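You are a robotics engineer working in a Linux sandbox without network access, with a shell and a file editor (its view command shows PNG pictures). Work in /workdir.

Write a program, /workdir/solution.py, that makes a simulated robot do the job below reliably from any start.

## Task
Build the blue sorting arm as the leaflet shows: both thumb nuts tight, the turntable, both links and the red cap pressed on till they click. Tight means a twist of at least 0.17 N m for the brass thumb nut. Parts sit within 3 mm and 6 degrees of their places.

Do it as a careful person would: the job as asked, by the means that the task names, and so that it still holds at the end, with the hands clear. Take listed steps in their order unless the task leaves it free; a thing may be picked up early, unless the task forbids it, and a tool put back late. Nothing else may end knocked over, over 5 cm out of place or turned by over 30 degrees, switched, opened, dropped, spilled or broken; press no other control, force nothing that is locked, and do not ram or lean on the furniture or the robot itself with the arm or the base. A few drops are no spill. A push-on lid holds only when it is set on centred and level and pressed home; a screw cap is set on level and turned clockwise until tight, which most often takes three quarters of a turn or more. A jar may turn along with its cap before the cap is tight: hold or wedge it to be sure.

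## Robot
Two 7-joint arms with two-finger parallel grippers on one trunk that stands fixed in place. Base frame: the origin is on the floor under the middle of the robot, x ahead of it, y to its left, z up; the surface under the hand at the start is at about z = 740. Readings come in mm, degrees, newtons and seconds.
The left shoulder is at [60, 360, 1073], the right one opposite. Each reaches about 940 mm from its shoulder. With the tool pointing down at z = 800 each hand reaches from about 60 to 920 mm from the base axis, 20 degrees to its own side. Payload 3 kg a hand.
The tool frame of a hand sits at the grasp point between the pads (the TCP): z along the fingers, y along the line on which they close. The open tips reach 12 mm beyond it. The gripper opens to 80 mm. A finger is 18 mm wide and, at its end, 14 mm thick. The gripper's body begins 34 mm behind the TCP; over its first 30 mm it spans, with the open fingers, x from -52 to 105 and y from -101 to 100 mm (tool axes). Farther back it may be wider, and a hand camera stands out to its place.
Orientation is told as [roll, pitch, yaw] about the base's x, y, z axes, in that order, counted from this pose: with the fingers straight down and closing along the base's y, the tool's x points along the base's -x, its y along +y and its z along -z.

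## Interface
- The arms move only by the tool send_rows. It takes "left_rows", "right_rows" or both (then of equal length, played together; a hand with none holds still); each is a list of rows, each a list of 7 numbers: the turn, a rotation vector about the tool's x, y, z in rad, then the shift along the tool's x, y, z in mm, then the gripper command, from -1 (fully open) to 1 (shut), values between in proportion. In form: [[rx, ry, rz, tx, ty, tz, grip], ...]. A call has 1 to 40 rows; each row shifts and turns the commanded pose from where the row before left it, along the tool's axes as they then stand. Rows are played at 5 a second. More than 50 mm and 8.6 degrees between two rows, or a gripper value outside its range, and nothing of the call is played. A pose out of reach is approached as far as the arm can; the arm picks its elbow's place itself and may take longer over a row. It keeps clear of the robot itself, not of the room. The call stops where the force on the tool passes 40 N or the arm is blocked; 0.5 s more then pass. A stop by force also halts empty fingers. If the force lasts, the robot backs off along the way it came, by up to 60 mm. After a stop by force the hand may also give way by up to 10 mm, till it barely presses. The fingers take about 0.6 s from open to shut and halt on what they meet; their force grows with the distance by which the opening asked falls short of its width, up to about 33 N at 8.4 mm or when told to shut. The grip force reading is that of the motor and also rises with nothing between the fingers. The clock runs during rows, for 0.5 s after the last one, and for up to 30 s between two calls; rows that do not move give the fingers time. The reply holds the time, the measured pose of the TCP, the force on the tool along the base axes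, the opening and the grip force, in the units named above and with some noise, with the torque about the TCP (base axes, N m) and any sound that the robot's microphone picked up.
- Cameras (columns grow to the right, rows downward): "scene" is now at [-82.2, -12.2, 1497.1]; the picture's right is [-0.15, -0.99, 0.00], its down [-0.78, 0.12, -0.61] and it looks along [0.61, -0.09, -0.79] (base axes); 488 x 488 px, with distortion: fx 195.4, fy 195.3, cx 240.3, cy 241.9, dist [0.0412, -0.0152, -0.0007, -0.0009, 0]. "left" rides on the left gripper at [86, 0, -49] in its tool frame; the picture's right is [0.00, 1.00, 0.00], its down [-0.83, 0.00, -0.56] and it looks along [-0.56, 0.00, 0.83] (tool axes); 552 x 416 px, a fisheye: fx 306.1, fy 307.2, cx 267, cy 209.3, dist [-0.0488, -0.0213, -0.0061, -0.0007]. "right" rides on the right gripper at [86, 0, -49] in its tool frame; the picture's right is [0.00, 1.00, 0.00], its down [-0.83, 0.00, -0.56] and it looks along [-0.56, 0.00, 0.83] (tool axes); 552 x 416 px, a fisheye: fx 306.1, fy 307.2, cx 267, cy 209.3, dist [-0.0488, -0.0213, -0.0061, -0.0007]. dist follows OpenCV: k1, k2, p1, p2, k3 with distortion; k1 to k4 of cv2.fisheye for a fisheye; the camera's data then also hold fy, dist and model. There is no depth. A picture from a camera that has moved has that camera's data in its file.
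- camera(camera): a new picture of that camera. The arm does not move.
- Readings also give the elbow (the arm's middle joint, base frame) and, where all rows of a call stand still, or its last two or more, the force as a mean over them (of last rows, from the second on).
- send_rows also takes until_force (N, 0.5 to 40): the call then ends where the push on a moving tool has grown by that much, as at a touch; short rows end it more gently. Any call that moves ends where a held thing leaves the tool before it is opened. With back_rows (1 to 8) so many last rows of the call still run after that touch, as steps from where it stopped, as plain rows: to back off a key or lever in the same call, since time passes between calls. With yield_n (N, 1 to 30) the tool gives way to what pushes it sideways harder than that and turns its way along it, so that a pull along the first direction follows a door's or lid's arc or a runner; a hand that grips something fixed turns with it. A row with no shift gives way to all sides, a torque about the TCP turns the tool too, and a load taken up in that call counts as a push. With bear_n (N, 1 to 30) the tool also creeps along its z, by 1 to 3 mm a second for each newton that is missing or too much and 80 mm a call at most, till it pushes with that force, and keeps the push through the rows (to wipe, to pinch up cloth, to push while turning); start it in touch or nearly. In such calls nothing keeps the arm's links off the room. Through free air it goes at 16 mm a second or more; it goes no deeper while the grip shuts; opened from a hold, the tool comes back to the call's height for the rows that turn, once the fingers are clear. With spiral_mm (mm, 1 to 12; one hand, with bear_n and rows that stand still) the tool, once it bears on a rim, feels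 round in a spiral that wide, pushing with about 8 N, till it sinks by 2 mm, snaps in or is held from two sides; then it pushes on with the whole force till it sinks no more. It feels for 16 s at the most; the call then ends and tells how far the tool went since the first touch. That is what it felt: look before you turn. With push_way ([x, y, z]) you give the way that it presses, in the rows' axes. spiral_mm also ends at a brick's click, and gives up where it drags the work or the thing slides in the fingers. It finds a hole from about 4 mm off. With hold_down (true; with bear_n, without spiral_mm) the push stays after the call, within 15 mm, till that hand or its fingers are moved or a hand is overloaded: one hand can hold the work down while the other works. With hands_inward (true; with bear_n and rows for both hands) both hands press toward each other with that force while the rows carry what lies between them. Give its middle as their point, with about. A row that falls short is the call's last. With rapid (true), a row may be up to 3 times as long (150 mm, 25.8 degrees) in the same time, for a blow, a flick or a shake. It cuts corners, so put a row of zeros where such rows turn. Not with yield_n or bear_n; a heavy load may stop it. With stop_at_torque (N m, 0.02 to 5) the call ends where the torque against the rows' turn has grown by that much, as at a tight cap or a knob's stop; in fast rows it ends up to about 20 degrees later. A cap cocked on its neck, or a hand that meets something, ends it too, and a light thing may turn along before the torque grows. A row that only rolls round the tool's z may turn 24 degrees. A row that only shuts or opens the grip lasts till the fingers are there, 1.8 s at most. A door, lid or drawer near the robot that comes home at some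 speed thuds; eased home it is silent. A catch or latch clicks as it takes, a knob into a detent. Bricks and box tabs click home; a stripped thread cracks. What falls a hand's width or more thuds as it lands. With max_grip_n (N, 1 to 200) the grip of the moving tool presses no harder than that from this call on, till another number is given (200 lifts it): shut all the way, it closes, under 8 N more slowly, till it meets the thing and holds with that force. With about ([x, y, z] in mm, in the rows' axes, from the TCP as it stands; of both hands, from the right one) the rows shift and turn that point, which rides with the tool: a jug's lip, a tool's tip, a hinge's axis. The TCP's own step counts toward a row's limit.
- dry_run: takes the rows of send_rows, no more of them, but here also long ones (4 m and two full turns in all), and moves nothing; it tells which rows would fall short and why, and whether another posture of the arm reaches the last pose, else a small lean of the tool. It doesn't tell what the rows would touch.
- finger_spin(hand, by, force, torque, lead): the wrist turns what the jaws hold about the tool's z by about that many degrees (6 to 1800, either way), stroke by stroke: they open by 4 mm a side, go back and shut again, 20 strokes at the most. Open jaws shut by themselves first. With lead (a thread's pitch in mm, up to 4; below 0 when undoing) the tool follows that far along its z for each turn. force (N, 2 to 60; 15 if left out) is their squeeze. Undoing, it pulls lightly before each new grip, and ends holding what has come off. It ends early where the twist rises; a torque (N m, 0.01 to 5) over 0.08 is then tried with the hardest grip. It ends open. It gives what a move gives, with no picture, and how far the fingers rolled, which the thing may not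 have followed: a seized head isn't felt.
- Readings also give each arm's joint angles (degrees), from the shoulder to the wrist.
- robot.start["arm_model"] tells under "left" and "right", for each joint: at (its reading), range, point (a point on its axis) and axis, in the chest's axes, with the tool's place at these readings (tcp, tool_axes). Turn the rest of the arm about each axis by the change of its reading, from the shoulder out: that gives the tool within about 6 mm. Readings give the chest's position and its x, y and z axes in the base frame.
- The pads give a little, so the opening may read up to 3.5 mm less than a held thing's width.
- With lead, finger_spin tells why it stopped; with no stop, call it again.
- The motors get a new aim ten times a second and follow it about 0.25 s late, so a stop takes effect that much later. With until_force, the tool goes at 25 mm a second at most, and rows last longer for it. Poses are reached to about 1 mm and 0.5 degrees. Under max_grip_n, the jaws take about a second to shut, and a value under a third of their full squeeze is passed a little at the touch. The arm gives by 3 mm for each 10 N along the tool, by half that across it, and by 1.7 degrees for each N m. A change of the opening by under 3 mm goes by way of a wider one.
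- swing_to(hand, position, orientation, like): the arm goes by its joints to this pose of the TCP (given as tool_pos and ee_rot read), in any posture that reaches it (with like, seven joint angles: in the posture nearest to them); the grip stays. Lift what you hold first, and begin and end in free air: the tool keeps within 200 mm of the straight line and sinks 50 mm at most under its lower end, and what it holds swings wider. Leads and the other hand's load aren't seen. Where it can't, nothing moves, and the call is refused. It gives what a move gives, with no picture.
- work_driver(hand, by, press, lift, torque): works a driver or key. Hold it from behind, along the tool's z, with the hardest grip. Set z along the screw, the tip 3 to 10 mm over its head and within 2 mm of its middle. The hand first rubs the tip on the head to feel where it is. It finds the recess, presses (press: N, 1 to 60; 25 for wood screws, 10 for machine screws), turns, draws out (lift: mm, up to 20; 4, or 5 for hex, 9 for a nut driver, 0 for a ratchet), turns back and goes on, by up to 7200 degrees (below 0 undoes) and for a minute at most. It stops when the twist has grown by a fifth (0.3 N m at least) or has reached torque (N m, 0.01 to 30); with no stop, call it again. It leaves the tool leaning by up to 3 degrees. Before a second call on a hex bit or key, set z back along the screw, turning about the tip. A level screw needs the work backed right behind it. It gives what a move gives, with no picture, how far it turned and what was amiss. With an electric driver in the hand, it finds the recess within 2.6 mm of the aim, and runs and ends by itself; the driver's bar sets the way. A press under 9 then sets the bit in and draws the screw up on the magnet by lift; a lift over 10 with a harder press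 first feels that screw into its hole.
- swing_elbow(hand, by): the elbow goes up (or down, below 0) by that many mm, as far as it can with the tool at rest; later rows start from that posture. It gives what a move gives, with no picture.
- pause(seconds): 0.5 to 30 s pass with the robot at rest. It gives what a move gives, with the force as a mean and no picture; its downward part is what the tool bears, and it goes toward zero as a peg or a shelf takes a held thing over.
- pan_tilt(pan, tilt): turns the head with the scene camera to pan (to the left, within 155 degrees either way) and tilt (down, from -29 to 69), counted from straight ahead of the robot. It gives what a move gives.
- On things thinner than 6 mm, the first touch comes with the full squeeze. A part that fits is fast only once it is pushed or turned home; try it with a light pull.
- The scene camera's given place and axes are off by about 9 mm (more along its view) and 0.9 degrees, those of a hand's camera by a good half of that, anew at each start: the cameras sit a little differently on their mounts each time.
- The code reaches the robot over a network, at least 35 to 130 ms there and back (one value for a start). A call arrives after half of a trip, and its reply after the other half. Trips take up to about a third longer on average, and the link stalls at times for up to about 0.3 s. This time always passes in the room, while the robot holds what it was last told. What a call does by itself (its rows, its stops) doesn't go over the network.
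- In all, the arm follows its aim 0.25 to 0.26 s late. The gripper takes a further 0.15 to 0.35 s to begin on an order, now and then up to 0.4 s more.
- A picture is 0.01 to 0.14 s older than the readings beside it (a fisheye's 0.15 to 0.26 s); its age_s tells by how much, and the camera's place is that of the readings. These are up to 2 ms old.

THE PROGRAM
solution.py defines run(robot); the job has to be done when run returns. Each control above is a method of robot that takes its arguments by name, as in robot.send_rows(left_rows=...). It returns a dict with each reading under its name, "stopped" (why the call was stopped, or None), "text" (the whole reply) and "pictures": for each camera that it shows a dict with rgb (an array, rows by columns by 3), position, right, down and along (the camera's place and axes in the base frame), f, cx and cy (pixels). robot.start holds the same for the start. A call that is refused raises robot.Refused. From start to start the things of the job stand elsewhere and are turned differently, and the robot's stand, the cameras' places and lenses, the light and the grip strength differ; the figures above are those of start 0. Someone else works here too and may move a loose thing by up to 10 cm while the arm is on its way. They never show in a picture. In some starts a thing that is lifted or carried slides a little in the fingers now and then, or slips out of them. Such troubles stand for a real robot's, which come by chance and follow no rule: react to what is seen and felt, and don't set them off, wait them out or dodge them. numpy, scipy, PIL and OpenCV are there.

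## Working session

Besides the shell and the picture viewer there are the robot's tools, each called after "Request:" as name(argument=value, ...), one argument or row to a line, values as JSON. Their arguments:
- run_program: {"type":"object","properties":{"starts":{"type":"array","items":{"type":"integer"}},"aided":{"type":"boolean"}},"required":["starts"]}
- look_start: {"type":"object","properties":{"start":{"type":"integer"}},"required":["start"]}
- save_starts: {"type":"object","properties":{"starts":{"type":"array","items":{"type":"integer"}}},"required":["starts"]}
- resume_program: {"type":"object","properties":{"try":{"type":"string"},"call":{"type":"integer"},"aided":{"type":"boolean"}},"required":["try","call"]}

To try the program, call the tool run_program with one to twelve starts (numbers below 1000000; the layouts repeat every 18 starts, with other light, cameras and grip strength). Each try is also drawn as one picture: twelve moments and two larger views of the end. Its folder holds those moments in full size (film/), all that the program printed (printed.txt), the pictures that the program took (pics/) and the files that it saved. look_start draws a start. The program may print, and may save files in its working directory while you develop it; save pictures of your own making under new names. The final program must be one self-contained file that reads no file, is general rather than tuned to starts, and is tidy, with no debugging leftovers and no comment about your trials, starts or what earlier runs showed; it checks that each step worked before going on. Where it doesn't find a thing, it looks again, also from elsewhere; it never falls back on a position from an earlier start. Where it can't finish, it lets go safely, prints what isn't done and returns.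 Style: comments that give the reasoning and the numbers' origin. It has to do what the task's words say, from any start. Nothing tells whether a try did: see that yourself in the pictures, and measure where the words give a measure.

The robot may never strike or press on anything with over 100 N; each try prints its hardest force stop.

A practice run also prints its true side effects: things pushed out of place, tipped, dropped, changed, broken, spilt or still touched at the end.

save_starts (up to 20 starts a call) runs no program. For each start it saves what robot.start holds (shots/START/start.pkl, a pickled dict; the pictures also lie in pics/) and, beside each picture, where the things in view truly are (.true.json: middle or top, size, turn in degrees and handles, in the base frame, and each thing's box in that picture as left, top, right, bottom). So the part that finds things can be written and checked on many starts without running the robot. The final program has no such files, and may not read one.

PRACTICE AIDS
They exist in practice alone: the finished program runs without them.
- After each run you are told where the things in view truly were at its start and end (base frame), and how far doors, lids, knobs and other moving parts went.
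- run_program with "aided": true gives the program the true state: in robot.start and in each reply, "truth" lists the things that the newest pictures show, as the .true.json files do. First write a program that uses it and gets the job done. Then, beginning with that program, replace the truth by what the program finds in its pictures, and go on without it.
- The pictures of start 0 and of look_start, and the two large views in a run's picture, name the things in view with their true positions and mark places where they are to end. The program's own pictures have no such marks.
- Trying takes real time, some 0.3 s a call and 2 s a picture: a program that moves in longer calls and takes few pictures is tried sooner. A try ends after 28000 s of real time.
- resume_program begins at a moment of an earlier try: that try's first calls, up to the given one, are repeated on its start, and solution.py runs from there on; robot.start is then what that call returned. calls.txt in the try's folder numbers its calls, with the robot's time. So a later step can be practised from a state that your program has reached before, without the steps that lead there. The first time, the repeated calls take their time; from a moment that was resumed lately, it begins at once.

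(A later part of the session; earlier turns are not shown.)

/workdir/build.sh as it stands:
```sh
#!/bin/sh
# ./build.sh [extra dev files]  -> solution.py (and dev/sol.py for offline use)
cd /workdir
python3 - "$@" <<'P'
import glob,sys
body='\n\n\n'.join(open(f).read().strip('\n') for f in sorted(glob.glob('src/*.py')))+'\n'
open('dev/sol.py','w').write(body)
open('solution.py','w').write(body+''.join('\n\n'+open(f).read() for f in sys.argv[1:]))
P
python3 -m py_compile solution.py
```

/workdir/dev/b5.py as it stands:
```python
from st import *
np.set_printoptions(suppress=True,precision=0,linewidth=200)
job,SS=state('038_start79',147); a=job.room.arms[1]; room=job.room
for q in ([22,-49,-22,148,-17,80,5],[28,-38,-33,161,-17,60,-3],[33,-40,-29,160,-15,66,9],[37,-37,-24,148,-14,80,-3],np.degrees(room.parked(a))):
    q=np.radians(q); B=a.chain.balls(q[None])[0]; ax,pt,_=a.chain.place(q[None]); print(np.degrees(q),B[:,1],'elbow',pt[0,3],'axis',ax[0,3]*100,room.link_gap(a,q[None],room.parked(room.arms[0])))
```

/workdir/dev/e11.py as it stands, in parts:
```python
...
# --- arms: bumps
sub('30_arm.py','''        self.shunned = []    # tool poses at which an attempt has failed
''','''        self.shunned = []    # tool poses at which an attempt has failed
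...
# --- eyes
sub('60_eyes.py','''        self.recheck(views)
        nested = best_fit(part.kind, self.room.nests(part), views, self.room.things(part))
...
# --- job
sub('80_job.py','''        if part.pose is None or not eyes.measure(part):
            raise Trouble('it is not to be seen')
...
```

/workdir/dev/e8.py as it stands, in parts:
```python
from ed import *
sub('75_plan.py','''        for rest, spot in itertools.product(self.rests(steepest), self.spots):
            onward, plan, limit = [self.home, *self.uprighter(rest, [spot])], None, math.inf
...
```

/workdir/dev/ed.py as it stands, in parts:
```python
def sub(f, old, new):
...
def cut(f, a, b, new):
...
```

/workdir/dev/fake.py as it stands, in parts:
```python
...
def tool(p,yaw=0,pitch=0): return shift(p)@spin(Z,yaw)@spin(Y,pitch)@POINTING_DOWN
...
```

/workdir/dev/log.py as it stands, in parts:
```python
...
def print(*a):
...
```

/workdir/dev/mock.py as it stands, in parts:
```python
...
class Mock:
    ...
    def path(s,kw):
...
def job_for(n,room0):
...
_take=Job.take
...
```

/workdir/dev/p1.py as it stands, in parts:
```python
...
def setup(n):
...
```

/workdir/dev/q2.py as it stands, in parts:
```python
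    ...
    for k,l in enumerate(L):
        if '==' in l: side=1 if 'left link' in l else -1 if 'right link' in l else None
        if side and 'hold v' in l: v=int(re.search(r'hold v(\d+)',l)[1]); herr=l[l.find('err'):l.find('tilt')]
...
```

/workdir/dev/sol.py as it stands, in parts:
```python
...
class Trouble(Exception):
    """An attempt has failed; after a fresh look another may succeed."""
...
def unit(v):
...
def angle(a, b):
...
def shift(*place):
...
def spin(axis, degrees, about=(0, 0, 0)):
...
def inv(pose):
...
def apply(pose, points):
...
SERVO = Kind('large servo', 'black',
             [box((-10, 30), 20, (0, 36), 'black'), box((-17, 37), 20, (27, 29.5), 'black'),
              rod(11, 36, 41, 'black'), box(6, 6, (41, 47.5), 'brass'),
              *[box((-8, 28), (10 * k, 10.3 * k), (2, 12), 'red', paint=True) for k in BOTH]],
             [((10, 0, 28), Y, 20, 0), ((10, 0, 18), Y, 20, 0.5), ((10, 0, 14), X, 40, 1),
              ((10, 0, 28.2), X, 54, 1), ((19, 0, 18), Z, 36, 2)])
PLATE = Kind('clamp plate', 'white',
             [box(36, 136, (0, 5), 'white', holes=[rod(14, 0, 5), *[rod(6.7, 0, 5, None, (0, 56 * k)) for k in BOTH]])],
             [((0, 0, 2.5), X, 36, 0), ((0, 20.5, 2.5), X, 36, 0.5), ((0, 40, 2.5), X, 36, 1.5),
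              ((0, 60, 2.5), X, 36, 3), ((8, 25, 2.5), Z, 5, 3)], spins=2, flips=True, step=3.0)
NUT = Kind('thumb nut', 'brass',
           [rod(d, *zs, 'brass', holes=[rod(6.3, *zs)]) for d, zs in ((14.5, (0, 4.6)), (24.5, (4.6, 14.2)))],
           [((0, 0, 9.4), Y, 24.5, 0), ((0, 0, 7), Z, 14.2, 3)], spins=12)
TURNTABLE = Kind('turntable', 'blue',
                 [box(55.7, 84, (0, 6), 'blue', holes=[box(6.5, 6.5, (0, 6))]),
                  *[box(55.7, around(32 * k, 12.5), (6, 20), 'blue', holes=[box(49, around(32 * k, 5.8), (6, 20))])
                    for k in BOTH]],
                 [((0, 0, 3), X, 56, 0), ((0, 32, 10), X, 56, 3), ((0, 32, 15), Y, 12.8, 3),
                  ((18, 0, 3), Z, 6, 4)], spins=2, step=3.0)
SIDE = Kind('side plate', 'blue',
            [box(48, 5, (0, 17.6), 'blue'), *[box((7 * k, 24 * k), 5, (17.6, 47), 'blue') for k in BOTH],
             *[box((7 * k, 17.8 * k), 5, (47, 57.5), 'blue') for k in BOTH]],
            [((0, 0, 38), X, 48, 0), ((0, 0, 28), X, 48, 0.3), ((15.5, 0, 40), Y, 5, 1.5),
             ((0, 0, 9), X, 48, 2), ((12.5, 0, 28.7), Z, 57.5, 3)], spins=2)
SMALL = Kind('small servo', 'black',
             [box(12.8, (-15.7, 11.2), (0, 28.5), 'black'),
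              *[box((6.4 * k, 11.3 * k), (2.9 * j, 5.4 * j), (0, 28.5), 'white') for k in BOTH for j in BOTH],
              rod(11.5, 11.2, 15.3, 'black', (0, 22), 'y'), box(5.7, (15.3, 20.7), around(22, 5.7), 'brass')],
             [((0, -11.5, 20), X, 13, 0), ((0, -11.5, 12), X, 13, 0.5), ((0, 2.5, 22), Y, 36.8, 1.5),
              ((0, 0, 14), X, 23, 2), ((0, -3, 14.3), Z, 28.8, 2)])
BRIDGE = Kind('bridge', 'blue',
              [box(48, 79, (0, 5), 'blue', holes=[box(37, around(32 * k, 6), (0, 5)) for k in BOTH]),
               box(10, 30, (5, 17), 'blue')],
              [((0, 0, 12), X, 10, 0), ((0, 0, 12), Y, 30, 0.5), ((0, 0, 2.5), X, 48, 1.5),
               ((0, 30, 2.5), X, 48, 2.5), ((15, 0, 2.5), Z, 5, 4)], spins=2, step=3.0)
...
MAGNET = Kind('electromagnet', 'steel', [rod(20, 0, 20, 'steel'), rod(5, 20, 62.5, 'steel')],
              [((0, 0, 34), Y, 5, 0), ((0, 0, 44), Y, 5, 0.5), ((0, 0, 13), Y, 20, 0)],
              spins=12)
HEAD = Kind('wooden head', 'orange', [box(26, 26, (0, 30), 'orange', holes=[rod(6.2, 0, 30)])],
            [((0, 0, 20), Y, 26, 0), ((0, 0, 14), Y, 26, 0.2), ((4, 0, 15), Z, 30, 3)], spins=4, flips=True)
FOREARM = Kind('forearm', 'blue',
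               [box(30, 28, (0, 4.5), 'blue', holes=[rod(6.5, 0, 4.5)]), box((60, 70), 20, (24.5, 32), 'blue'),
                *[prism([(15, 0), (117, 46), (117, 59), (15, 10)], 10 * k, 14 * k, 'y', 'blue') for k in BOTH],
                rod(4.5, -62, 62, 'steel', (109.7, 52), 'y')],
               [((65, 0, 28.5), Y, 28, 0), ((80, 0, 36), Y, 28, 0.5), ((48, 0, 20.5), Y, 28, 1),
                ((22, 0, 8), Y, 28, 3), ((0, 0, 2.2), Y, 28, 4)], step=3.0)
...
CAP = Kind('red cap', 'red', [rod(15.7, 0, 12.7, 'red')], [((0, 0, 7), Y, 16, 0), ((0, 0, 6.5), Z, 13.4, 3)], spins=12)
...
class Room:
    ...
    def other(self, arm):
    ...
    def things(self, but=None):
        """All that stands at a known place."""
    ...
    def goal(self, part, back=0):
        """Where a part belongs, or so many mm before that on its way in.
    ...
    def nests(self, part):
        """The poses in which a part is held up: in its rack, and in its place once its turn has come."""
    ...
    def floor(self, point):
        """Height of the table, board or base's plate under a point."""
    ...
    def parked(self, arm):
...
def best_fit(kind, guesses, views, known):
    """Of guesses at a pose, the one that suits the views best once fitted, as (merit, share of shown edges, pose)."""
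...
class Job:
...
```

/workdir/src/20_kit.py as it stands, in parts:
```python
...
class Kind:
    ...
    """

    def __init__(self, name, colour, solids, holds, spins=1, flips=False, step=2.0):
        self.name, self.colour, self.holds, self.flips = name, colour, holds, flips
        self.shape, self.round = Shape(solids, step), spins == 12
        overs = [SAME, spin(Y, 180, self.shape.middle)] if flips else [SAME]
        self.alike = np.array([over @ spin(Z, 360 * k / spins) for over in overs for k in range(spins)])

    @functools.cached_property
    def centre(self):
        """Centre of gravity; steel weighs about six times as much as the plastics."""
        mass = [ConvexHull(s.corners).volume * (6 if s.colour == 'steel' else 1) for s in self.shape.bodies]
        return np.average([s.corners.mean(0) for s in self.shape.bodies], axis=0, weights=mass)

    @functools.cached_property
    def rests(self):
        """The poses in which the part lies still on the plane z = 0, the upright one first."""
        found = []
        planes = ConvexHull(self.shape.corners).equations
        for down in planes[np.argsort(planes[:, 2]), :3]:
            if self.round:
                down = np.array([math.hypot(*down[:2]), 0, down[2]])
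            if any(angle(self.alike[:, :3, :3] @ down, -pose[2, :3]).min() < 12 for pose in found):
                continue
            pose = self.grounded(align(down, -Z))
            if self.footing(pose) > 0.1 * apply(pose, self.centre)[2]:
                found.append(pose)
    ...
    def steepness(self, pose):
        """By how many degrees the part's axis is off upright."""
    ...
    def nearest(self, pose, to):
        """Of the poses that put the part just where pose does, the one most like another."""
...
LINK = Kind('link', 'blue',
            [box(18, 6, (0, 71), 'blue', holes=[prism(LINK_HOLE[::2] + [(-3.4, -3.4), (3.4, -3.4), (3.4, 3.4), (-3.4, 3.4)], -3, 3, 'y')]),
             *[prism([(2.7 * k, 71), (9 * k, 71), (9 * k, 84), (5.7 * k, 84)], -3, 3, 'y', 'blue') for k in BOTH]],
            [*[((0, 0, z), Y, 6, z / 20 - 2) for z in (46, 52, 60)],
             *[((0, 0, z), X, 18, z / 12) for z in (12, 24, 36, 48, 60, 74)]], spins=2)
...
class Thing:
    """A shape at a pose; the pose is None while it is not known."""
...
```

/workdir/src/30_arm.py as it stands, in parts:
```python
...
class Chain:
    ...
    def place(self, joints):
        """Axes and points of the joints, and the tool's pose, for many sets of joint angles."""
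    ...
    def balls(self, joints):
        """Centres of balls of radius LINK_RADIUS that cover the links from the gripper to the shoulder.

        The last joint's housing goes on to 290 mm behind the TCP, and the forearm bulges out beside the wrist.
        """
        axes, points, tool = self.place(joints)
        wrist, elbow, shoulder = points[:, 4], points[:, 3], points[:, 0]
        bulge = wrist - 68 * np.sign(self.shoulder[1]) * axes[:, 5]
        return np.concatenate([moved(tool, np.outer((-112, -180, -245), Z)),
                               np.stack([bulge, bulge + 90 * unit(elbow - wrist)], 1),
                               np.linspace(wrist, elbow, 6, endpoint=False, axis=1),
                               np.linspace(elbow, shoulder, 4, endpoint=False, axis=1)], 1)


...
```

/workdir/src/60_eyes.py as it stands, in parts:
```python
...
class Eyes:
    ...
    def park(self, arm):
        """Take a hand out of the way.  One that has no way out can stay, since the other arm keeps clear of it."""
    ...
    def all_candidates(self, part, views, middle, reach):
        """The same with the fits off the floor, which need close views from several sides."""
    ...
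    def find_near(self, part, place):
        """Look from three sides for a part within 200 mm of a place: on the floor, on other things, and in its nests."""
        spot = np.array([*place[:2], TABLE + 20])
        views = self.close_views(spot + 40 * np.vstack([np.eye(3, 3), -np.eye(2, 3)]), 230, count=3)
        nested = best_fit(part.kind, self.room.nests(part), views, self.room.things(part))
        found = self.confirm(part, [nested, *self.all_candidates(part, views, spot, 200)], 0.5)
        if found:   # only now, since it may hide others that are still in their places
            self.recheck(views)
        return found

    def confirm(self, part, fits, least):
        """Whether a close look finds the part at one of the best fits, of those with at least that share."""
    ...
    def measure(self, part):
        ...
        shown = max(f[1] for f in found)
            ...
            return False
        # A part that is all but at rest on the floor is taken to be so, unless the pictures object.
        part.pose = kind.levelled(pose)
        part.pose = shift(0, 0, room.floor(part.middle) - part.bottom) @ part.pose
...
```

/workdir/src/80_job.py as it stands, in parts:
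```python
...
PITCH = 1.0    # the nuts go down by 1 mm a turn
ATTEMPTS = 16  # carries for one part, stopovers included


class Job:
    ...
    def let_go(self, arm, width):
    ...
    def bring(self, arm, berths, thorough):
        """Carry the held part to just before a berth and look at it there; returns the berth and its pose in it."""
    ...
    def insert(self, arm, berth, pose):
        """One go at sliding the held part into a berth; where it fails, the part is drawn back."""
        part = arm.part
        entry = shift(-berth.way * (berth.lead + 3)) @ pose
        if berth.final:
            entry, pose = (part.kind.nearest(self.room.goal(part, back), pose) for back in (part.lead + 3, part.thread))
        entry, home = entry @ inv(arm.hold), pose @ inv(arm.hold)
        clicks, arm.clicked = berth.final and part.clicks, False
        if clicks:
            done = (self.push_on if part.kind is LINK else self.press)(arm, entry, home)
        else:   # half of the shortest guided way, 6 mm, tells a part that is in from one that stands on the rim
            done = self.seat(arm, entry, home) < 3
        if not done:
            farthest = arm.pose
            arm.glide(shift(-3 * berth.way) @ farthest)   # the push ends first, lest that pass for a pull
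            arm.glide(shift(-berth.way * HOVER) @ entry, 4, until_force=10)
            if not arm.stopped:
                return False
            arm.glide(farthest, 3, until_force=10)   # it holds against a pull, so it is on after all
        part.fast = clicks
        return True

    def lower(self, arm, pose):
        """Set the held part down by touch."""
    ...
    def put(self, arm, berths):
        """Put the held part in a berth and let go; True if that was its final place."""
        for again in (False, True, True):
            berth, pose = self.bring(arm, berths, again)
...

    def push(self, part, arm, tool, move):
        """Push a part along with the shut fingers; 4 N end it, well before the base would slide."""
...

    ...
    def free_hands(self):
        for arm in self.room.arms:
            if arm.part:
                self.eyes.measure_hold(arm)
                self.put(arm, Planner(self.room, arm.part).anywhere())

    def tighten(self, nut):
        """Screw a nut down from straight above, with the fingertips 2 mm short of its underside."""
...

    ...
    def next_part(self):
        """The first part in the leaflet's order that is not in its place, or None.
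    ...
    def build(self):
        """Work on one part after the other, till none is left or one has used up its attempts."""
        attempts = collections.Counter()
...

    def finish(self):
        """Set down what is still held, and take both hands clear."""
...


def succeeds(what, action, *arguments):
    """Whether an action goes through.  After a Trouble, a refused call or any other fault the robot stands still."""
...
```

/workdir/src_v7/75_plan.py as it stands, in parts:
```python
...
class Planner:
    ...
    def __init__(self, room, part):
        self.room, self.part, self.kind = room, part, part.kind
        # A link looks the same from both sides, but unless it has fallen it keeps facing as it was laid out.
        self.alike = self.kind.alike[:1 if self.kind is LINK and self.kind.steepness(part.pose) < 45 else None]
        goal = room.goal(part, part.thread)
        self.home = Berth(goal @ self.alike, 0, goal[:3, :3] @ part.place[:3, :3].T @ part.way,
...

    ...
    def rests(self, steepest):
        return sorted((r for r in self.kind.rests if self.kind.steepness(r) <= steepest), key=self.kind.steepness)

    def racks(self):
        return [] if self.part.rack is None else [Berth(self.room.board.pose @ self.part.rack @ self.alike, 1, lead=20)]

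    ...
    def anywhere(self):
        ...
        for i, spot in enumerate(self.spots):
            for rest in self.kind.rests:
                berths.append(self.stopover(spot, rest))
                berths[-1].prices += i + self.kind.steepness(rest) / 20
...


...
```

```bash
cd /workdir; sed -n 125,132p src/20_kit.py; sed -n 168,186p src/20_kit.py; grep -n "^def \|^class " src/55_find.py; sed -n '/^def best_fit/,/^def patches/p' src/55_find.py; sed -n '/^def search_floor/,$p' src/55_find.py | head -150; cat dev/st.py
```

```text
        if self.round:
            turn = best[:3, :3].T @ to[:3, :3]
            best = best @ spin(Z, math.degrees(math.atan2(turn[1, 0] - turn[0, 1], turn[0, 0] + turn[1, 1])))
        return best


SERVO = Kind('large servo', 'black',
             [box((-10, 30), 20, (0, 36), 'black'), box((-17, 37), 20, (27, 29.5), 'black'),
              [box(48, 79, (0, 5), 'blue', holes=[box(37, around(32 * k, 6), (0, 5)) for k in BOTH]),
               box(10, 30, (5, 17), 'blue')],
              [((0, 0, 12), X, 10, 0), ((0, 0, 12), Y, 30, 0.5), ((0, 0, 2.5), X, 48, 1.5),
               ((0, 30, 2.5), X, 48, 2.5), ((15, 0, 2.5), Z, 5, 4)], spins=2, step=3.0)

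# The link is pressed on at its hole, so a grip costs the more the farther it is from there.
LINK_HOLE = np.array([0, 0, 9.0])
LINK = Kind('link', 'blue',
            [box(18, 6, (0, 71), 'blue', holes=[prism(LINK_HOLE[::2] + [(-3.4, -3.4), (3.4, -3.4), (3.4, 3.4), (-3.4, 3.4)], -3, 3, 'y')]),
             *[prism([(2.7 * k, 71), (9 * k, 71), (9 * k, 84), (5.7 * k, 84)], -3, 3, 'y', 'blue') for k in BOTH]],
            [*[((0, 0, z), Y, 6, z / 20 - 2) for z in (46, 52, 60)],
             *[((0, 0, z), X, 18, z / 12) for z in (12, 24, 36, 48, 60, 74)]], spins=2)

MAGNET = Kind('electromagnet', 'steel', [rod(20, 0, 20, 'steel'), rod(5, 20, 62.5, 'steel')],
              [((0, 0, 34), Y, 5, 0), ((0, 0, 44), Y, 5, 0.5), ((0, 0, 13), Y, 20, 0)],
              spins=12)

HEAD = Kind('wooden head', 'orange', [box(26, 26, (0, 30), 'orange', holes=[rod(6.2, 0, 30)])],
            [((0, 0, 20), Y, 26, 0), ((0, 0, 14), Y, 26, 0.2), ((4, 0, 15), Z, 30, 3)], spins=4, flips=True)
8:def ranked(found):
13:def plan_view(layer, views, known, middle, reach, height):
27:def peaks(heat, spacing, count, least):
37:def patches(kind, views, known, board, middle, reach):
50:def seek_base(views):
76:def seek_leaflet(views, board):
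94:def slide_merits(kind, poses, view, place, unclear):
124:def distinct(kind, poses, count):
135:def lying_guesses(kind, view, known, place, floor):
146:def free_guesses(kind, views, known, place):
159:def clumps(kind, views, known, middle, reach):
180:def colour_share(kind, pose, views, known):
189:def plausible(kind, pose, views, known):
202:def slid(part, gripped, tool, views, known):
221:def hole_votes(pose, views, known):
235:def nearest_views(views, place, count):
239:def best_fit(kind, guesses, views, known):
256:def search_floor(kind, views, known, place, floor, hints):
264:def search_space(kind, views, known, place):
def best_fit(kind, guesses, views, known):
    """Of guesses at a pose, the one that suits the views best once fitted, as (merit, share of shown edges, pose)."""
    found = []
    for pose in guesses:
        trial = Thing(kind.shape, pose)
        reach = np.clip(kind.shape.radius / 5 * views[0].camera.focal[0] / norm(views[0].eye - trial.middle), 4, 12)
        fit([trial], views, known, FREE, np.geomspace(reach, 2, 7).round())
        found.append((merit(*agreement(trial, views, known)), trial))
    best = (-math.inf, 0, None)
    for _, trial in ranked(found)[:3]:
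        refine(trial, views, known, FREE, trial.pose)
        share, length = agreement(trial, views, known)
        if merit(share, length) > best[0] and plausible(kind, trial.pose, views, known):
            best = merit(share, length), share, trial.pose
    return best


def search_floor(kind, views, known, place, floor, hints):
    """The best fit of a part that lies on the floor near a place, or is at one of the hinted poses."""
    views = nearest_views(views, place, 3)
    guesses = [pose for view in views[:2] for pose in lying_guesses(kind, view, known, place, floor)]
    hints = [pose for pose in hints if views and norm(apply(pose, kind.shape.middle) - place) < kind.shape.radius + 40]
    return best_fit(kind, guesses + hints, views, known)


def search_space(kind, views, known, place):
    """The best fit of a part that is turned anyhow near a place, as when it leans on another or lies on top."""
    return best_fit(kind, free_guesses(kind, views, known, place), views, known)
def search_floor(kind, views, known, place, floor, hints):
    """The best fit of a part that lies on the floor near a place, or is at one of the hinted poses."""
    views = nearest_views(views, place, 3)
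    guesses = [pose for view in views[:2] for pose in lying_guesses(kind, view, known, place, floor)]
    hints = [pose for pose in hints if views and norm(apply(pose, kind.shape.middle) - place) < kind.shape.radius + 40]
    return best_fit(kind, guesses + hints, views, known)


def search_space(kind, views, known, place):
    """The best fit of a part that is turned anyhow near a place, as when it leans on another or lies on top."""
    return best_fit(kind, free_guesses(kind, views, known, place), views, known)
"""state(run, i): job rebuilt with the kinematic Mock at a logged picture"""
from mock import *
def state(d,i):
    SS=pickle.load(open('/workdir/runs/'+d+'/shots.pkl','rb')); n=int(d.split('start')[1]); s=SS[i]
    r=Mock(n%18); job=Job(r); room=job.room
    for t,p in zip((room.base,room.board,room.racks,room.leaflet,*room.parts),s['poses']): t.pose=p
    for p,f in zip(room.parts,s['flags']): p.fitted,p.fast=f
    for k,(a,(o,p)) in enumerate(zip(room.arms,s['arms'])):
        a.pose=a.aim=p; a.opening=a.asked=o; a.joints=s['joints'][k] if 'joints' in s else a.chain.solve(p[None])[0][0]
        m=r.arms[a.side]; m.pose,m.joints,m.opening=p,a.joints,o
    return job,SS
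def p6(T):
    return None if T is None else np.r_[T[:3, 3], Rotation.from_matrix(T[:3, :3]).as_euler('xyz', degrees=True)].round(1)
```

```bash
cd /workdir; cat > dev/e12.py <<'E'
from ed import *
# link facing
sub('75_plan.py', """        # A link looks the same from both sides, but unless it has fallen it keeps facing as it was laid out.
        self.alike = self.kind.alike[:1 if self.kind is LINK and self.kind.steepness(part.pose) < 45 else None]
""", """        # A link looks the same from both sides but clicks on from one only, so its facing is kept track of.
        self.alike = self.kind.alike[:1 if self.kind is LINK else None]
""")
sub('75_plan.py', """        return sorted((r for r in self.kind.rests if self.kind.steepness(r) <= steepest), key=self.kind.steepness)
""", """        rests = self.kind.all_rests if self.kind is LINK else self.kind.rests
        return sorted((r for r in rests if self.kind.steepness(r) <= steepest), key=self.kind.steepness)
""")
sub('75_plan.py', "self.part.rack @ self.alike, 1, lead=20)]", "self.part.rack @ self.kind.alike, 1, lead=20)]")
sub('75_plan.py', """            for rest in self.kind.rests:
                berths.append""", """            for rest in self.kind.all_rests:
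                berths.append""")
sub('20_kit.py', """    @functools.cached_property
    def lies(self):""", """    @functools.cached_property
    def all_rests(self):
        \"\"\"The rests, along with those that look the same but have another side down.\"\"\"
        found = []
        for pose in (rest @ same for rest in self.rests for same in self.alike):
            if all(angle(pose[2, :3], other[2, :3]) > 12 for other in found):
                found.append(pose)
        return found

    @functools.cached_property
    def lies(self):""")
sub('60_eyes.py', """        # A part that is all but at rest on the floor is taken to be so, unless the pictures object.
""", """        if kind is LINK:
            pose = kind.nearest(pose, start)
        # A part that is all but at rest on the floor is taken to be so, unless the pictures object.
""")
cut('80_job.py', "        for again in (False, True, True):", "    def push(self", '''        part = arm.part
        # The facing of a link that has been lost is a guess: if it doesn't click, the other one is tried next.
        guessed = part.kind is LINK and part.last_seen is not None and berths[0].final
        for again in (True,) if guessed else (False, True, True):
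            berth, pose = self.bring(arm, berths, again)
            if not berth.lead:
                self.lower(arm, pose)
            if not berth.lead or self.insert(arm, berth, pose):
                if berth.lead and not berth.final:   # it may now face the other way in its rack
                    part.rack = inv(self.room.board.pose) @ pose
                self.let_go(arm, arm.held_width + 0.5)
                return berth.final
        if guessed:
            arm.hold = arm.hold @ spin(Z, 180)
        part.balked = berth.final
        raise Trouble('it does not go in')

''')
# last resort
sub('80_job.py', """    def tighten(self, nut):""", """    def set_aside(self, arm):
        \"\"\"With no berth to be had, lower the held part by touch under the hand's parking place.\"\"\"
        self.eyes.park(arm)
        held = Thing(arm.part.shape, arm.pose @ arm.hold)
        self.lower(arm, shift(0, 0, self.room.floor(held.middle) - held.bottom) @ held.pose)
        self.let_go(arm, arm.held_width)

    def tighten(self, nut):""")
sub('80_job.py', """        for arm in self.room.arms:
            any(succeeds('clearing""", """        for arm in self.room.arms:
            if arm.part:
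                succeeds('setting down', self.set_aside, arm)
            any(succeeds('clearing""")
# overall cap
sub('80_job.py', """ATTEMPTS = 16  # carries for one part, stopovers included
""", """ATTEMPTS = 16  # carries for one part, stopovers included
SETBACKS = 22  # failed steps in all; with so many, something is amiss that more handling would only make worse
""")
cut('80_job.py', '        """Work on one part after the other', "    def finish", '''        """Work on one part after the other, till none is left or the attempts are used up."""
        attempts, setbacks = collections.Counter(), 0
        while (part := self.next_part()) and attempts[part] < ATTEMPTS and setbacks < SETBACKS:
            attempts[part] += 1
            setbacks += not succeeds(part.name, self.advance, part)

''')
# elbow housing
sub('30_arm.py', """        The last joint's housing goes on to 290 mm behind the TCP, and the forearm bulges out beside the wrist.
""", """        The last joint's housing goes on to 290 mm behind the TCP, and the forearm bulges out beside
        the wrist and beside the elbow.
""")
sub('30_arm.py', """        bulge = wrist - 68 * np.sign(self.shoulder[1]) * axes[:, 5]
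""", """        side = np.sign(self.shoulder[1])
        bulge = wrist - 68 * side * axes[:, 5]
""")
sub('30_arm.py', "np.stack([bulge, bulge + 90 * unit(elbow - wrist)], 1)", "np.stack([bulge, bulge + 90 * unit(elbow - wrist), elbow + ELBOWSIGN * 75 * side * axes[:, 3]], 1)")
# nests first
sub('60_eyes.py', """        nested = best_fit(part.kind, self.room.nests(part), views, self.room.things(part))
        found = self.confirm(part, [nested, *self.all_candidates(part, views, spot, 200)], 0.5)
""", """        nested = best_fit(part.kind, self.room.nests(part), views, self.room.things(part))
        found = (self.confirm(part, [nested], 0.75)
                 or self.confirm(part, [nested, *self.all_candidates(part, views, spot, 200)], 0.5))
""")
E
cd dev; python3 e12.py; cd ..; sed -i 's/ELBOWSIGN \* //' src/30_arm.py; ./build.sh; cd dev; export OMP_NUM_THREADS=1 OPENBLAS_NUM_THREADS=1; cat >> b5.py <<'E'
a=room.arms[0]; q=room.parked(a); ax,pt,_=a.chain.place(q[None]); print('left',pt[0,3],ax[0,3]*100, ax[0,5]*100)
E
python3 b5.py; cd ..; for d in runs/037_start* runs/038_start*; do echo $d $(grep -cE '^[a-z ]+: ' $d/printed.txt) $(grep -c 'is built' $d/printed.txt); done
```

```text
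[ 22. -49. -22. 148. -17.  80.   5.] [-397. -396. -396. -345. -356. -530. -412. -420. -428. -436. -443. -451. -459. -434. -409. -385.] elbow [-103. -459. 1338.] axis [-12.  95.  28.] [-12.]
[ 28. -38. -33. 161. -17.  60.  -3.] [-377. -383. -388. -336. -351. -536. -403. -413. -424. -434. -444. -455. -465. -439. -413. -386.] elbow [ -42. -465. 1364.] axis [-2. 94. 34.] [-17.]
[ 33. -40. -29. 160. -15.  66.   9.] [-333. -336. -339. -302. -327. -544. -366. -384. -402. -420. -438. -456. -474. -445. -417. -388.] elbow [ -42. -474. 1361.] axis [-17.  94.  31.] [-26.]
[ 37. -37. -24. 148. -14.  80.  -3.] [-304. -299. -295. -269. -299. -534. -331. -354. -376. -398. -420. -443. -465. -439. -412. -386.] elbow [ -24. -465. 1371.] axis [-29.  92.  24.] [-16.]
[-12. -43.   0. 156.   0.  67. -12.] [-425. -425. -425. -340. -322. -400. -407. -393. -380. -366. -353. -340. -326. -335. -343. -351.] elbow [ -94. -326. 1359.] axis [21. 98. -0.] [93.]
left [ -35.  297. 1379.] [-50.  87.   2.] [-51.  86.  -0.]
runs/037_start72 0 1
runs/037_start73 3 1
runs/037_start74 0 1
runs/037_start75 21 0
runs/037_start76 1 1
runs/037_start77 1 1
runs/037_start78 1 1
runs/037_start79 4 1
runs/037_start81 0 1
runs/037_start82 1 1
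runs/037_start86 8 1
runs/037_start88 0 1
runs/038_start19 3 1
runs/038_start20 16 0
runs/038_start22 22 0
runs/038_start23 7 1
runs/038_start26 1 1
runs/038_start29 3 0
runs/038_start30 23 0
runs/038_start33 4 1
runs/038_start35 33 0
runs/038_start75 4 1
runs/038_start79 7 1
runs/038_start86 26 0
```

```bash
cd /workdir; sed -i 's/^SETBACKS = 22 /SETBACKS = 18 /' src/80_job.py; python3 - <<'E'
import sys; sys.path.insert(0,'dev')
from ed import *
sub('30_arm.py', """        side = np.sign(self.shoulder[1])
        bulge = wrist - 68 * side * axes[:, 5]
""", """        side = np.sign(self.shoulder[1])
        bulge, housing = wrist - 68 * side * axes[:, 5], elbow + 75 * side * axes[:, 3]
""")
sub('30_arm.py', "elbow + 75 * side * axes[:, 3]], 1)", "housing], 1)")
E
./build.sh; cd dev; cat mock.py | sed -n 1,200p; cat b4.py
```

```text
"""kinematic mock: runs the whole job with perfect vision. python3 mock.py N.."""
from p1 import *
import sol,traceback
np.set_printoptions(suppress=True,linewidth=200,precision=0)
class Refused(Exception): pass
class Mock:
    Refused=Refused
    def __init__(s,n):
        s.start=Fake(n).start; s.arms={k:Arm(s,k) for k in('left','right')}; s.t=0; s.swings=0; s.calls=0; s.grip=None; s.q3=0; s.heard=None; s.spins=0
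    def reply(s,stopped=None):
        s.calls+=1; r=dict(stopped=stopped,heard=s.heard,text='')
        for k,a in s.arms.items():
            r.update({k+'_tool_pos':a.pose[:3,3],k+'_ee_rot':Rotation.from_matrix((a.pose@POINTING_DOWN)[:3,:3]).as_euler('xyz',degrees=True),k+'_joint angles':np.degrees(a.joints),k+'_force':[0,0,0],k+'_ft_torque':[0,0,0],k+'_opening':a.opening})
        return r
    def path(s,kw):
        k='left' if 'left_rows' in kw else 'right'; a=s.arms[k]; rows=np.array(kw[k+'_rows']); assert len(rows)<=40
        P=[a.pose]
        for r in rows: P+=between(P[-1],P[-1]@twist(np.r_[r[3:6],r[:3]]),15,4)
        q=a.joints; Q=[]; c=a.chain
        for p in P:
            for _ in range(2): q=np.clip(c.follow([p],q)[0],c.middle-c.span,c.middle+c.span)
            Q.append(q)
        Q=np.array(Q)
        return a,rows,np.array(P),Q,norm(c.miss(np.array(P),c.place(Q)[2])).max()<.03
    def dry_run(s,**kw): s.calls+=1; return dict(text='every row is in reach' if s.path(kw)[4] else 'no')
    def send_rows(s,**kw):
        a,rows,P,Q,ok=s.path(kw); assert norm(rows[:,3:6]).max()<=50 and np.degrees(norm(rows[:,:3])).max()<=8.6
        if not ok: print('      OUT OF REACH',traceback.extract_stack()[-5].name,np.degrees(Q[-1]))
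        a.pose,a.joints=P[-1],Q[-1]; s.q3=max(s.q3,np.degrees(abs(Q[:,2]).max())); s.t+=.5+.2*len(rows)
        a.opening=max((1-rows[-1,6])*40,s.grip-.5 if s.grip and rows[-1,6]>.99 else 0)
        s.heard='snap' if {'press','push_on'}&{f.name for f in traceback.extract_stack()} else None
        return s.reply()
    def swing_to(s,hand,position,orientation,like):
        a=s.arms[hand]; a.pose=frame(Rotation.from_euler('xyz',orientation,degrees=True).as_matrix(),position)@POINTING_DOWN
        s.t+=.6+abs(like-np.degrees(a.joints)).max()/40; a.joints=np.radians(like); s.swings+=1; return s.reply()
    def finger_spin(s,**kw): s.spins+=1; return s.reply('torque asked for' if s.spins%3==0 else None)
def job_for(n,room0):
    r=Mock(n); job=Job(r); room=job.room
    for a,b in zip((room.base,room.board,room.racks,room.leaflet,*room.parts),(room0.base,room0.board,room0.racks,room0.leaflet,*room0.parts)):
        a.pose=b.pose; a.fitted=getattr(b,'fitted',False)
    return r,job
Eyes.picture=lambda s,arm: (setattr(arm.robot,'pics',getattr(arm.robot,'pics',0)+1),View(np.full((40,200,3),100,np.uint8),arm.camera,arm.pose,[]))[1]
sol.slid=lambda part,gripped,*a:(.7,gripped); sol.fit=lambda *a,**k:None; sol.refine=lambda *a,**k:.8; sol.agreement=lambda *a,**k:(.8,500)
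def measure(s,p):
    s.close_views(p.marks,130+p.shape.radius,p)
    if not hasattr(p,'seen'): p.seen=1
    elif p.bottom<TABLE+MAT+25 and s.room.off_goal(p)[0]>10 and not(p.rack is not None and apart(p.pose,s.room.board.pose@p.rack)[0]<3):
        p.pose=p.kind.levelled(p.pose); p.pose=p.kind.rolled(shift(0,0,s.room.floor(p.middle)-p.bottom)@p.pose)
    return True
Eyes.measure=measure
_take=Job.take
def take(s,p,c,out): c.arm.robot.grip=c.width; _take(s,p,c,out)
Job.take=take
def lower(s,arm,pose): arm.glide(pose@inv(arm.hold))
Job.lower=lower
def succeeds(what,action,*a):
    try: action(*a)
    except Trouble as e: print('   ',what,e); return False
    return True
sol.succeeds=succeeds
if __name__=='__main__':
  for n in map(int,sys.argv[1:]):
    r,job=job_for(n,setup(n)); t0=time.time(); e=job.eyes
    for arm in job.room.arms[::-1]:
        e.sweep(arm); own=[]
        while len(own)<4 and (v:=e.look(arm,job.room.base.marks+Z,200,own,job.room.base,60)): own.append(v)
        if len(own)<4: print('    calib views',len(own))
    job.build(); job.finish()
    print('layout',n,'left',[p.name for p in job.room.parts if not p.fitted],'t %.0f calls %d pics %d swings %d q3 %.0f cpu %.0f'%(r.t,r.calls,r.pics,r.swings,r.q3,time.time()-t0),flush=True)
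from st import *
def resume(d,i,held=None,width=None):
    job,SS=state(d,i); s=SS[i]
    for a,h in zip(job.room.arms,s['holds']):
        if h is not None:
            a.part=next(p for p in job.room.parts if p.name==held); a.hold=h; a.held_width=a.opening; a.asked=0; a.robot.grip=a.opening+.5
    t0=time.time()
    _take=Job.take
    def take(s,p,c,out):
        print('  take',p.name,c.arm.side,'tilt %.0f cost %.1f'%(angle(c.tool[:3,2],-Z),c.cost),'home' if c.berth.final else c.berth.poses[0][:3,3]); _take(s,p,c,out)
    Job.take=take
    job.build(); job.finish(); r=job.room.arms[0].robot
    Job.take=_take
    print(d,'left',[p.name for p in job.room.parts if not p.fitted],'t %.0f calls %d swings %d cpu %.0f'%(r.t,r.calls,r.swings,time.time()-t0),flush=True)
if sys.argv[1]=='a': resume('037_start75',88,'turntable')
else: resume('037_start79',42)
```

```bash
cd /workdir/dev; export OMP_NUM_THREADS=1 OPENBLAS_NUM_THREADS=1; (timeout 170 python3 mock.py 3 7 > m1.txt 2>&1 &) ; timeout 170 python3 mock.py 14 0 > m2.txt 2>&1; sleep 5; tail -n 8 m1.txt m2.txt
```

```text
==> m1.txt <==
layout 3 left [] t 711 calls 458 pics 118 swings 7 q3 47 cpu 40

==> m2.txt <==
layout 14 left [] t 697 calls 447 pics 118 swings 6 q3 48 cpu 45
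layout 0 left [] t 739 calls 460 pics 118 swings 7 q3 48 cpu 37
```

```bash
cd /workdir/dev; export OMP_NUM_THREADS=1 OPENBLAS_NUM_THREADS=1; cat m1.txt; cat > b6.py <<'E'
from mock import *
def trial(n,name,face,yaw,fail):
    r,job=job_for(n,setup(n)); room=job.room
    link=next(p for p in room.parts if p.name==name)
    for p in room.parts[:room.parts.index(link)]:
        p.pose=room.goal(p); p.fitted=p.fast=True
    for p in room.parts[room.parts.index(link)+1:]: p.skip=1
    lying=[x for x in LINK.all_rests if abs(x[2,1])>.9]
    spot=apply(room.board.pose,np.array([-60,110.,0]))
    link.pose=shift(spot)@spin(Z,yaw)@lying[face]; link.last_seen=spot; link.seen=1
    state=dict(fail=fail); _ins=Job.insert; _take=Job.take
    def insert(s,arm,berth,pose):
        if berth.final and state['fail']>0: state['fail']-=1; return False
        return _ins(s,arm,berth,pose)
    def take(s,p,c,out):
        print('  take',p.name,c.arm.side,'tilt %.0f cost %.1f'%(angle(c.tool[:3,2],-Z),c.cost),'home' if c.berth.final else ('rack' if c.berth.lead else 'floor'),'y axis',c.pose[:3,1]*10); _take(s,p,c,out)
    Job.insert,Job.take=insert,take; t0=time.time()
    for k in range(10):
        if link.fitted: break
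        sol.succeeds(name,job.advance,link)
    Job.insert,Job.take=_ins,_take
    print(n,name,face,yaw,'fitted',link.fitted,'steps',k,'cpu %.0f'%(time.time()-t0),flush=True)
print(len(LINK.rests),len(LINK.all_rests),{k.name:len(k.all_rests) for k in (SERVO,PLATE,NUT,TURNTABLE,SIDE,SMALL,BRIDGE,MAGNET,HEAD,FOREARM,CAP)})
if sys.argv[1]=='a': trial(0,'right link',0,30,1); trial(3,'left link',1,100,1)
else: trial(4,'right link',1,200,1); trial(14,'left link',0,-40,1)
E
(timeout 120 python3 b6.py a > m1.txt 2>&1 &) ; timeout 120 python3 b6.py b > m2.txt 2>&1; sleep 3; cat m1.txt m2.txt
```

```text
layout 3 left [] t 711 calls 458 pics 118 swings 7 q3 47 cpu 40
2 4 {'large servo': 7, 'clamp plate': 4, 'thumb nut': 14, 'turntable': 4, 'side plate': 5, 'small servo': 6, 'bridge': 4, 'electromagnet': 13, 'wooden head': 6, 'forearm': 2, 'red cap': 14}
  take right link left tilt 0 cost 3.7 floor y axis [-0.  0. 10.]
  take right link right tilt 15 cost 14.0 home y axis [-0.  0. 10.]
    right link it does not go in
  take right link right tilt 15 cost 8.8 home y axis [  0.   0. -10.]
0 right link 0 30 fitted True steps 3 cpu 28
2 4 {'large servo': 7, 'clamp plate': 4, 'thumb nut': 14, 'turntable': 4, 'side plate': 5, 'small servo': 6, 'bridge': 4, 'electromagnet': 13, 'wooden head': 6, 'forearm': 2, 'red cap': 14}
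  take right link right tilt 0 cost 9.2 floor y axis [  0.   0. -10.]
  take right link right tilt 15 cost 8.8 home y axis [  0.  -0. -10.]
    right link it does not go in
  take right link left tilt 15 cost 16.0 home y axis [-0.  0. 10.]
4 right link 1 200 fitted True steps 3 cpu 22
  take left link left tilt 30 cost 7.2 floor y axis [-0.  0. 10.]
  take left link left tilt 15 cost 8.6 home y axis [-0.  0. 10.]
    left link it does not go in
  take left link left tilt 45 cost 15.7 rack y axis [  0.  -0. -10.]
  take left link left tilt 0 cost 1.4 home y axis [ -0. -10.  -0.]
14 left link 0 -40 fitted True steps 4 cpu 24
```

```bash
cd /workdir/dev; export OMP_NUM_THREADS=1 OPENBLAS_NUM_THREADS=1; ps aux | grep python | head; cat m1.txt; timeout 100 python3 mock.py 7; cat m1.txt
```

```text
agent    16605  0.0  0.0   7696  3248 ?        S    15:30   0:00 timeout 120 python3 b6.py a
agent    16627  0.0  0.0   4320  2664 ?        S    15:31   0:00 grep python
2 4 {'large servo': 7, 'clamp plate': 4, 'thumb nut': 14, 'turntlayout 7 left [] t 790 calls 487 pics 126 swings 5 q3 48 cpu 115
omagnet': 13, 'wooden head': 6, 'forearm': 2, 'red cap': 14}
  take right link left tilt 0 cost 3.7 floor y axis [-0.  0. 10.]
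  take right link right tilt 15 cost 14.0 home y axis [-0.  0. 10.]
    right link it does not go in
  take right link right tilt 15 cost 8.8 home y axis [  0.   0. -10.]
0 right link 0 30 fitted True steps 3 cpu 28
layout 7 left [] t 790 calls 487 pics 126 swings 5 q3 48 cpu 96
2 4 {'large servo': 7, 'clamp plate': 4, 'thumb nut': 14, 'turntlayout 7 left [] t 790 calls 487 pics 126 swings 5 q3 48 cpu 115
omagnet': 13, 'wooden head': 6, 'forearm': 2, 'red cap': 14}
  take right link left tilt 0 cost 3.7 floor y axis [-0.  0. 10.]
  take right link right tilt 15 cost 14.0 home y axis [-0.  0. 10.]
    right link it does not go in
  take right link right tilt 15 cost 8.8 home y axis [  0.   0. -10.]
0 right link 0 30 fitted True steps 3 cpu 28
  take left link left tilt 0 cost 7.2 floor y axis [  0.  -0. -10.]
  take left link left tilt 15 cost 13.5 rack y axis [  0.  -0. -10.]
  take left link left tilt 0 cost 1.4 home y axis [ -0. -10.  -0.]
    left link it does not go in
  take left link left tilt 0 cost 1.3 home y axis [-0. 10.  0.]
3 left link 1 100 fitted True steps 4 cpu 44
```

```bash
cd /workdir; ./build.sh; rm -rf src_v8; cp -r src src_v8; sed -n 1,45p solution.py; tail -n 12 solution.py; grep -nE "open\(|pickle|import |truth" solution.py | grep -v "arm.open\|def open\|self.open"; grep -nE "#.*(start [0-9]|trial|earlier run|practice|debug|layout)" solution.py; python3 -m pyflakes solution.py 2>&1 | head; awk 'length>130' solution.py | wc -l
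```

```text
"""Build the blue sorting arm as its leaflet shows.

The hand cameras are first calibrated on the kit's base.  Then each part, in the leaflet's order,
is found and measured by fitting its model to the pictures, carried with a grip that is clear at
both ends, felt into its place, and looked at again.  A part that lies the wrong way up is first
set down the right way; one that slid, fell or did not go home is found and fitted anew.

Lengths are in mm, angles in degrees, forces in N.  A pose is a 4 x 4 matrix in the base frame.
"""
import collections
import functools
import itertools
import math

import cv2
import numpy as np
from scipy.ndimage import gaussian_filter
from scipy.spatial import ConvexHull, cKDTree
from scipy.spatial.transform import Rotation


class Trouble(Exception):
    """An attempt has failed; after a fresh look another may succeed."""


# --------------------------------------------------------------------------------------------
# Poses
# --------------------------------------------------------------------------------------------

X, Y, Z = np.eye(3)
SAME = np.eye(4)


def norm(v):
    return np.linalg.norm(v, axis=-1)


def unit(v):
    v = np.asarray(v, float)
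    return v / (norm(v)[..., None] + 1e-12)


def angle(a, b):
    return np.degrees(np.arccos(np.clip((unit(a) * unit(b)).sum(-1), -1, 1)))

        print(f'{what}: {fault}')
        return False
    return True


def run(robot):
    job = Job(robot)
    if any(succeeds('looking round', job.eyes.survey) for _ in range(3)):
        job.build()
    job.finish()
    left = [part.name for part in job.room.parts if not part.fitted]
    print('Not done: ' + ', '.join(left) if left else 'The sorting arm is built.')
10:import collections
11:import functools
12:import itertools
13:import math
15:import cv2
16:import numpy as np
17:from scipy.ndimage import gaussian_filter
18:from scipy.spatial import ConvexHull, cKDTree
19:from scipy.spatial.transform import Rotation
python3.13: No module named pyflakes
5
```

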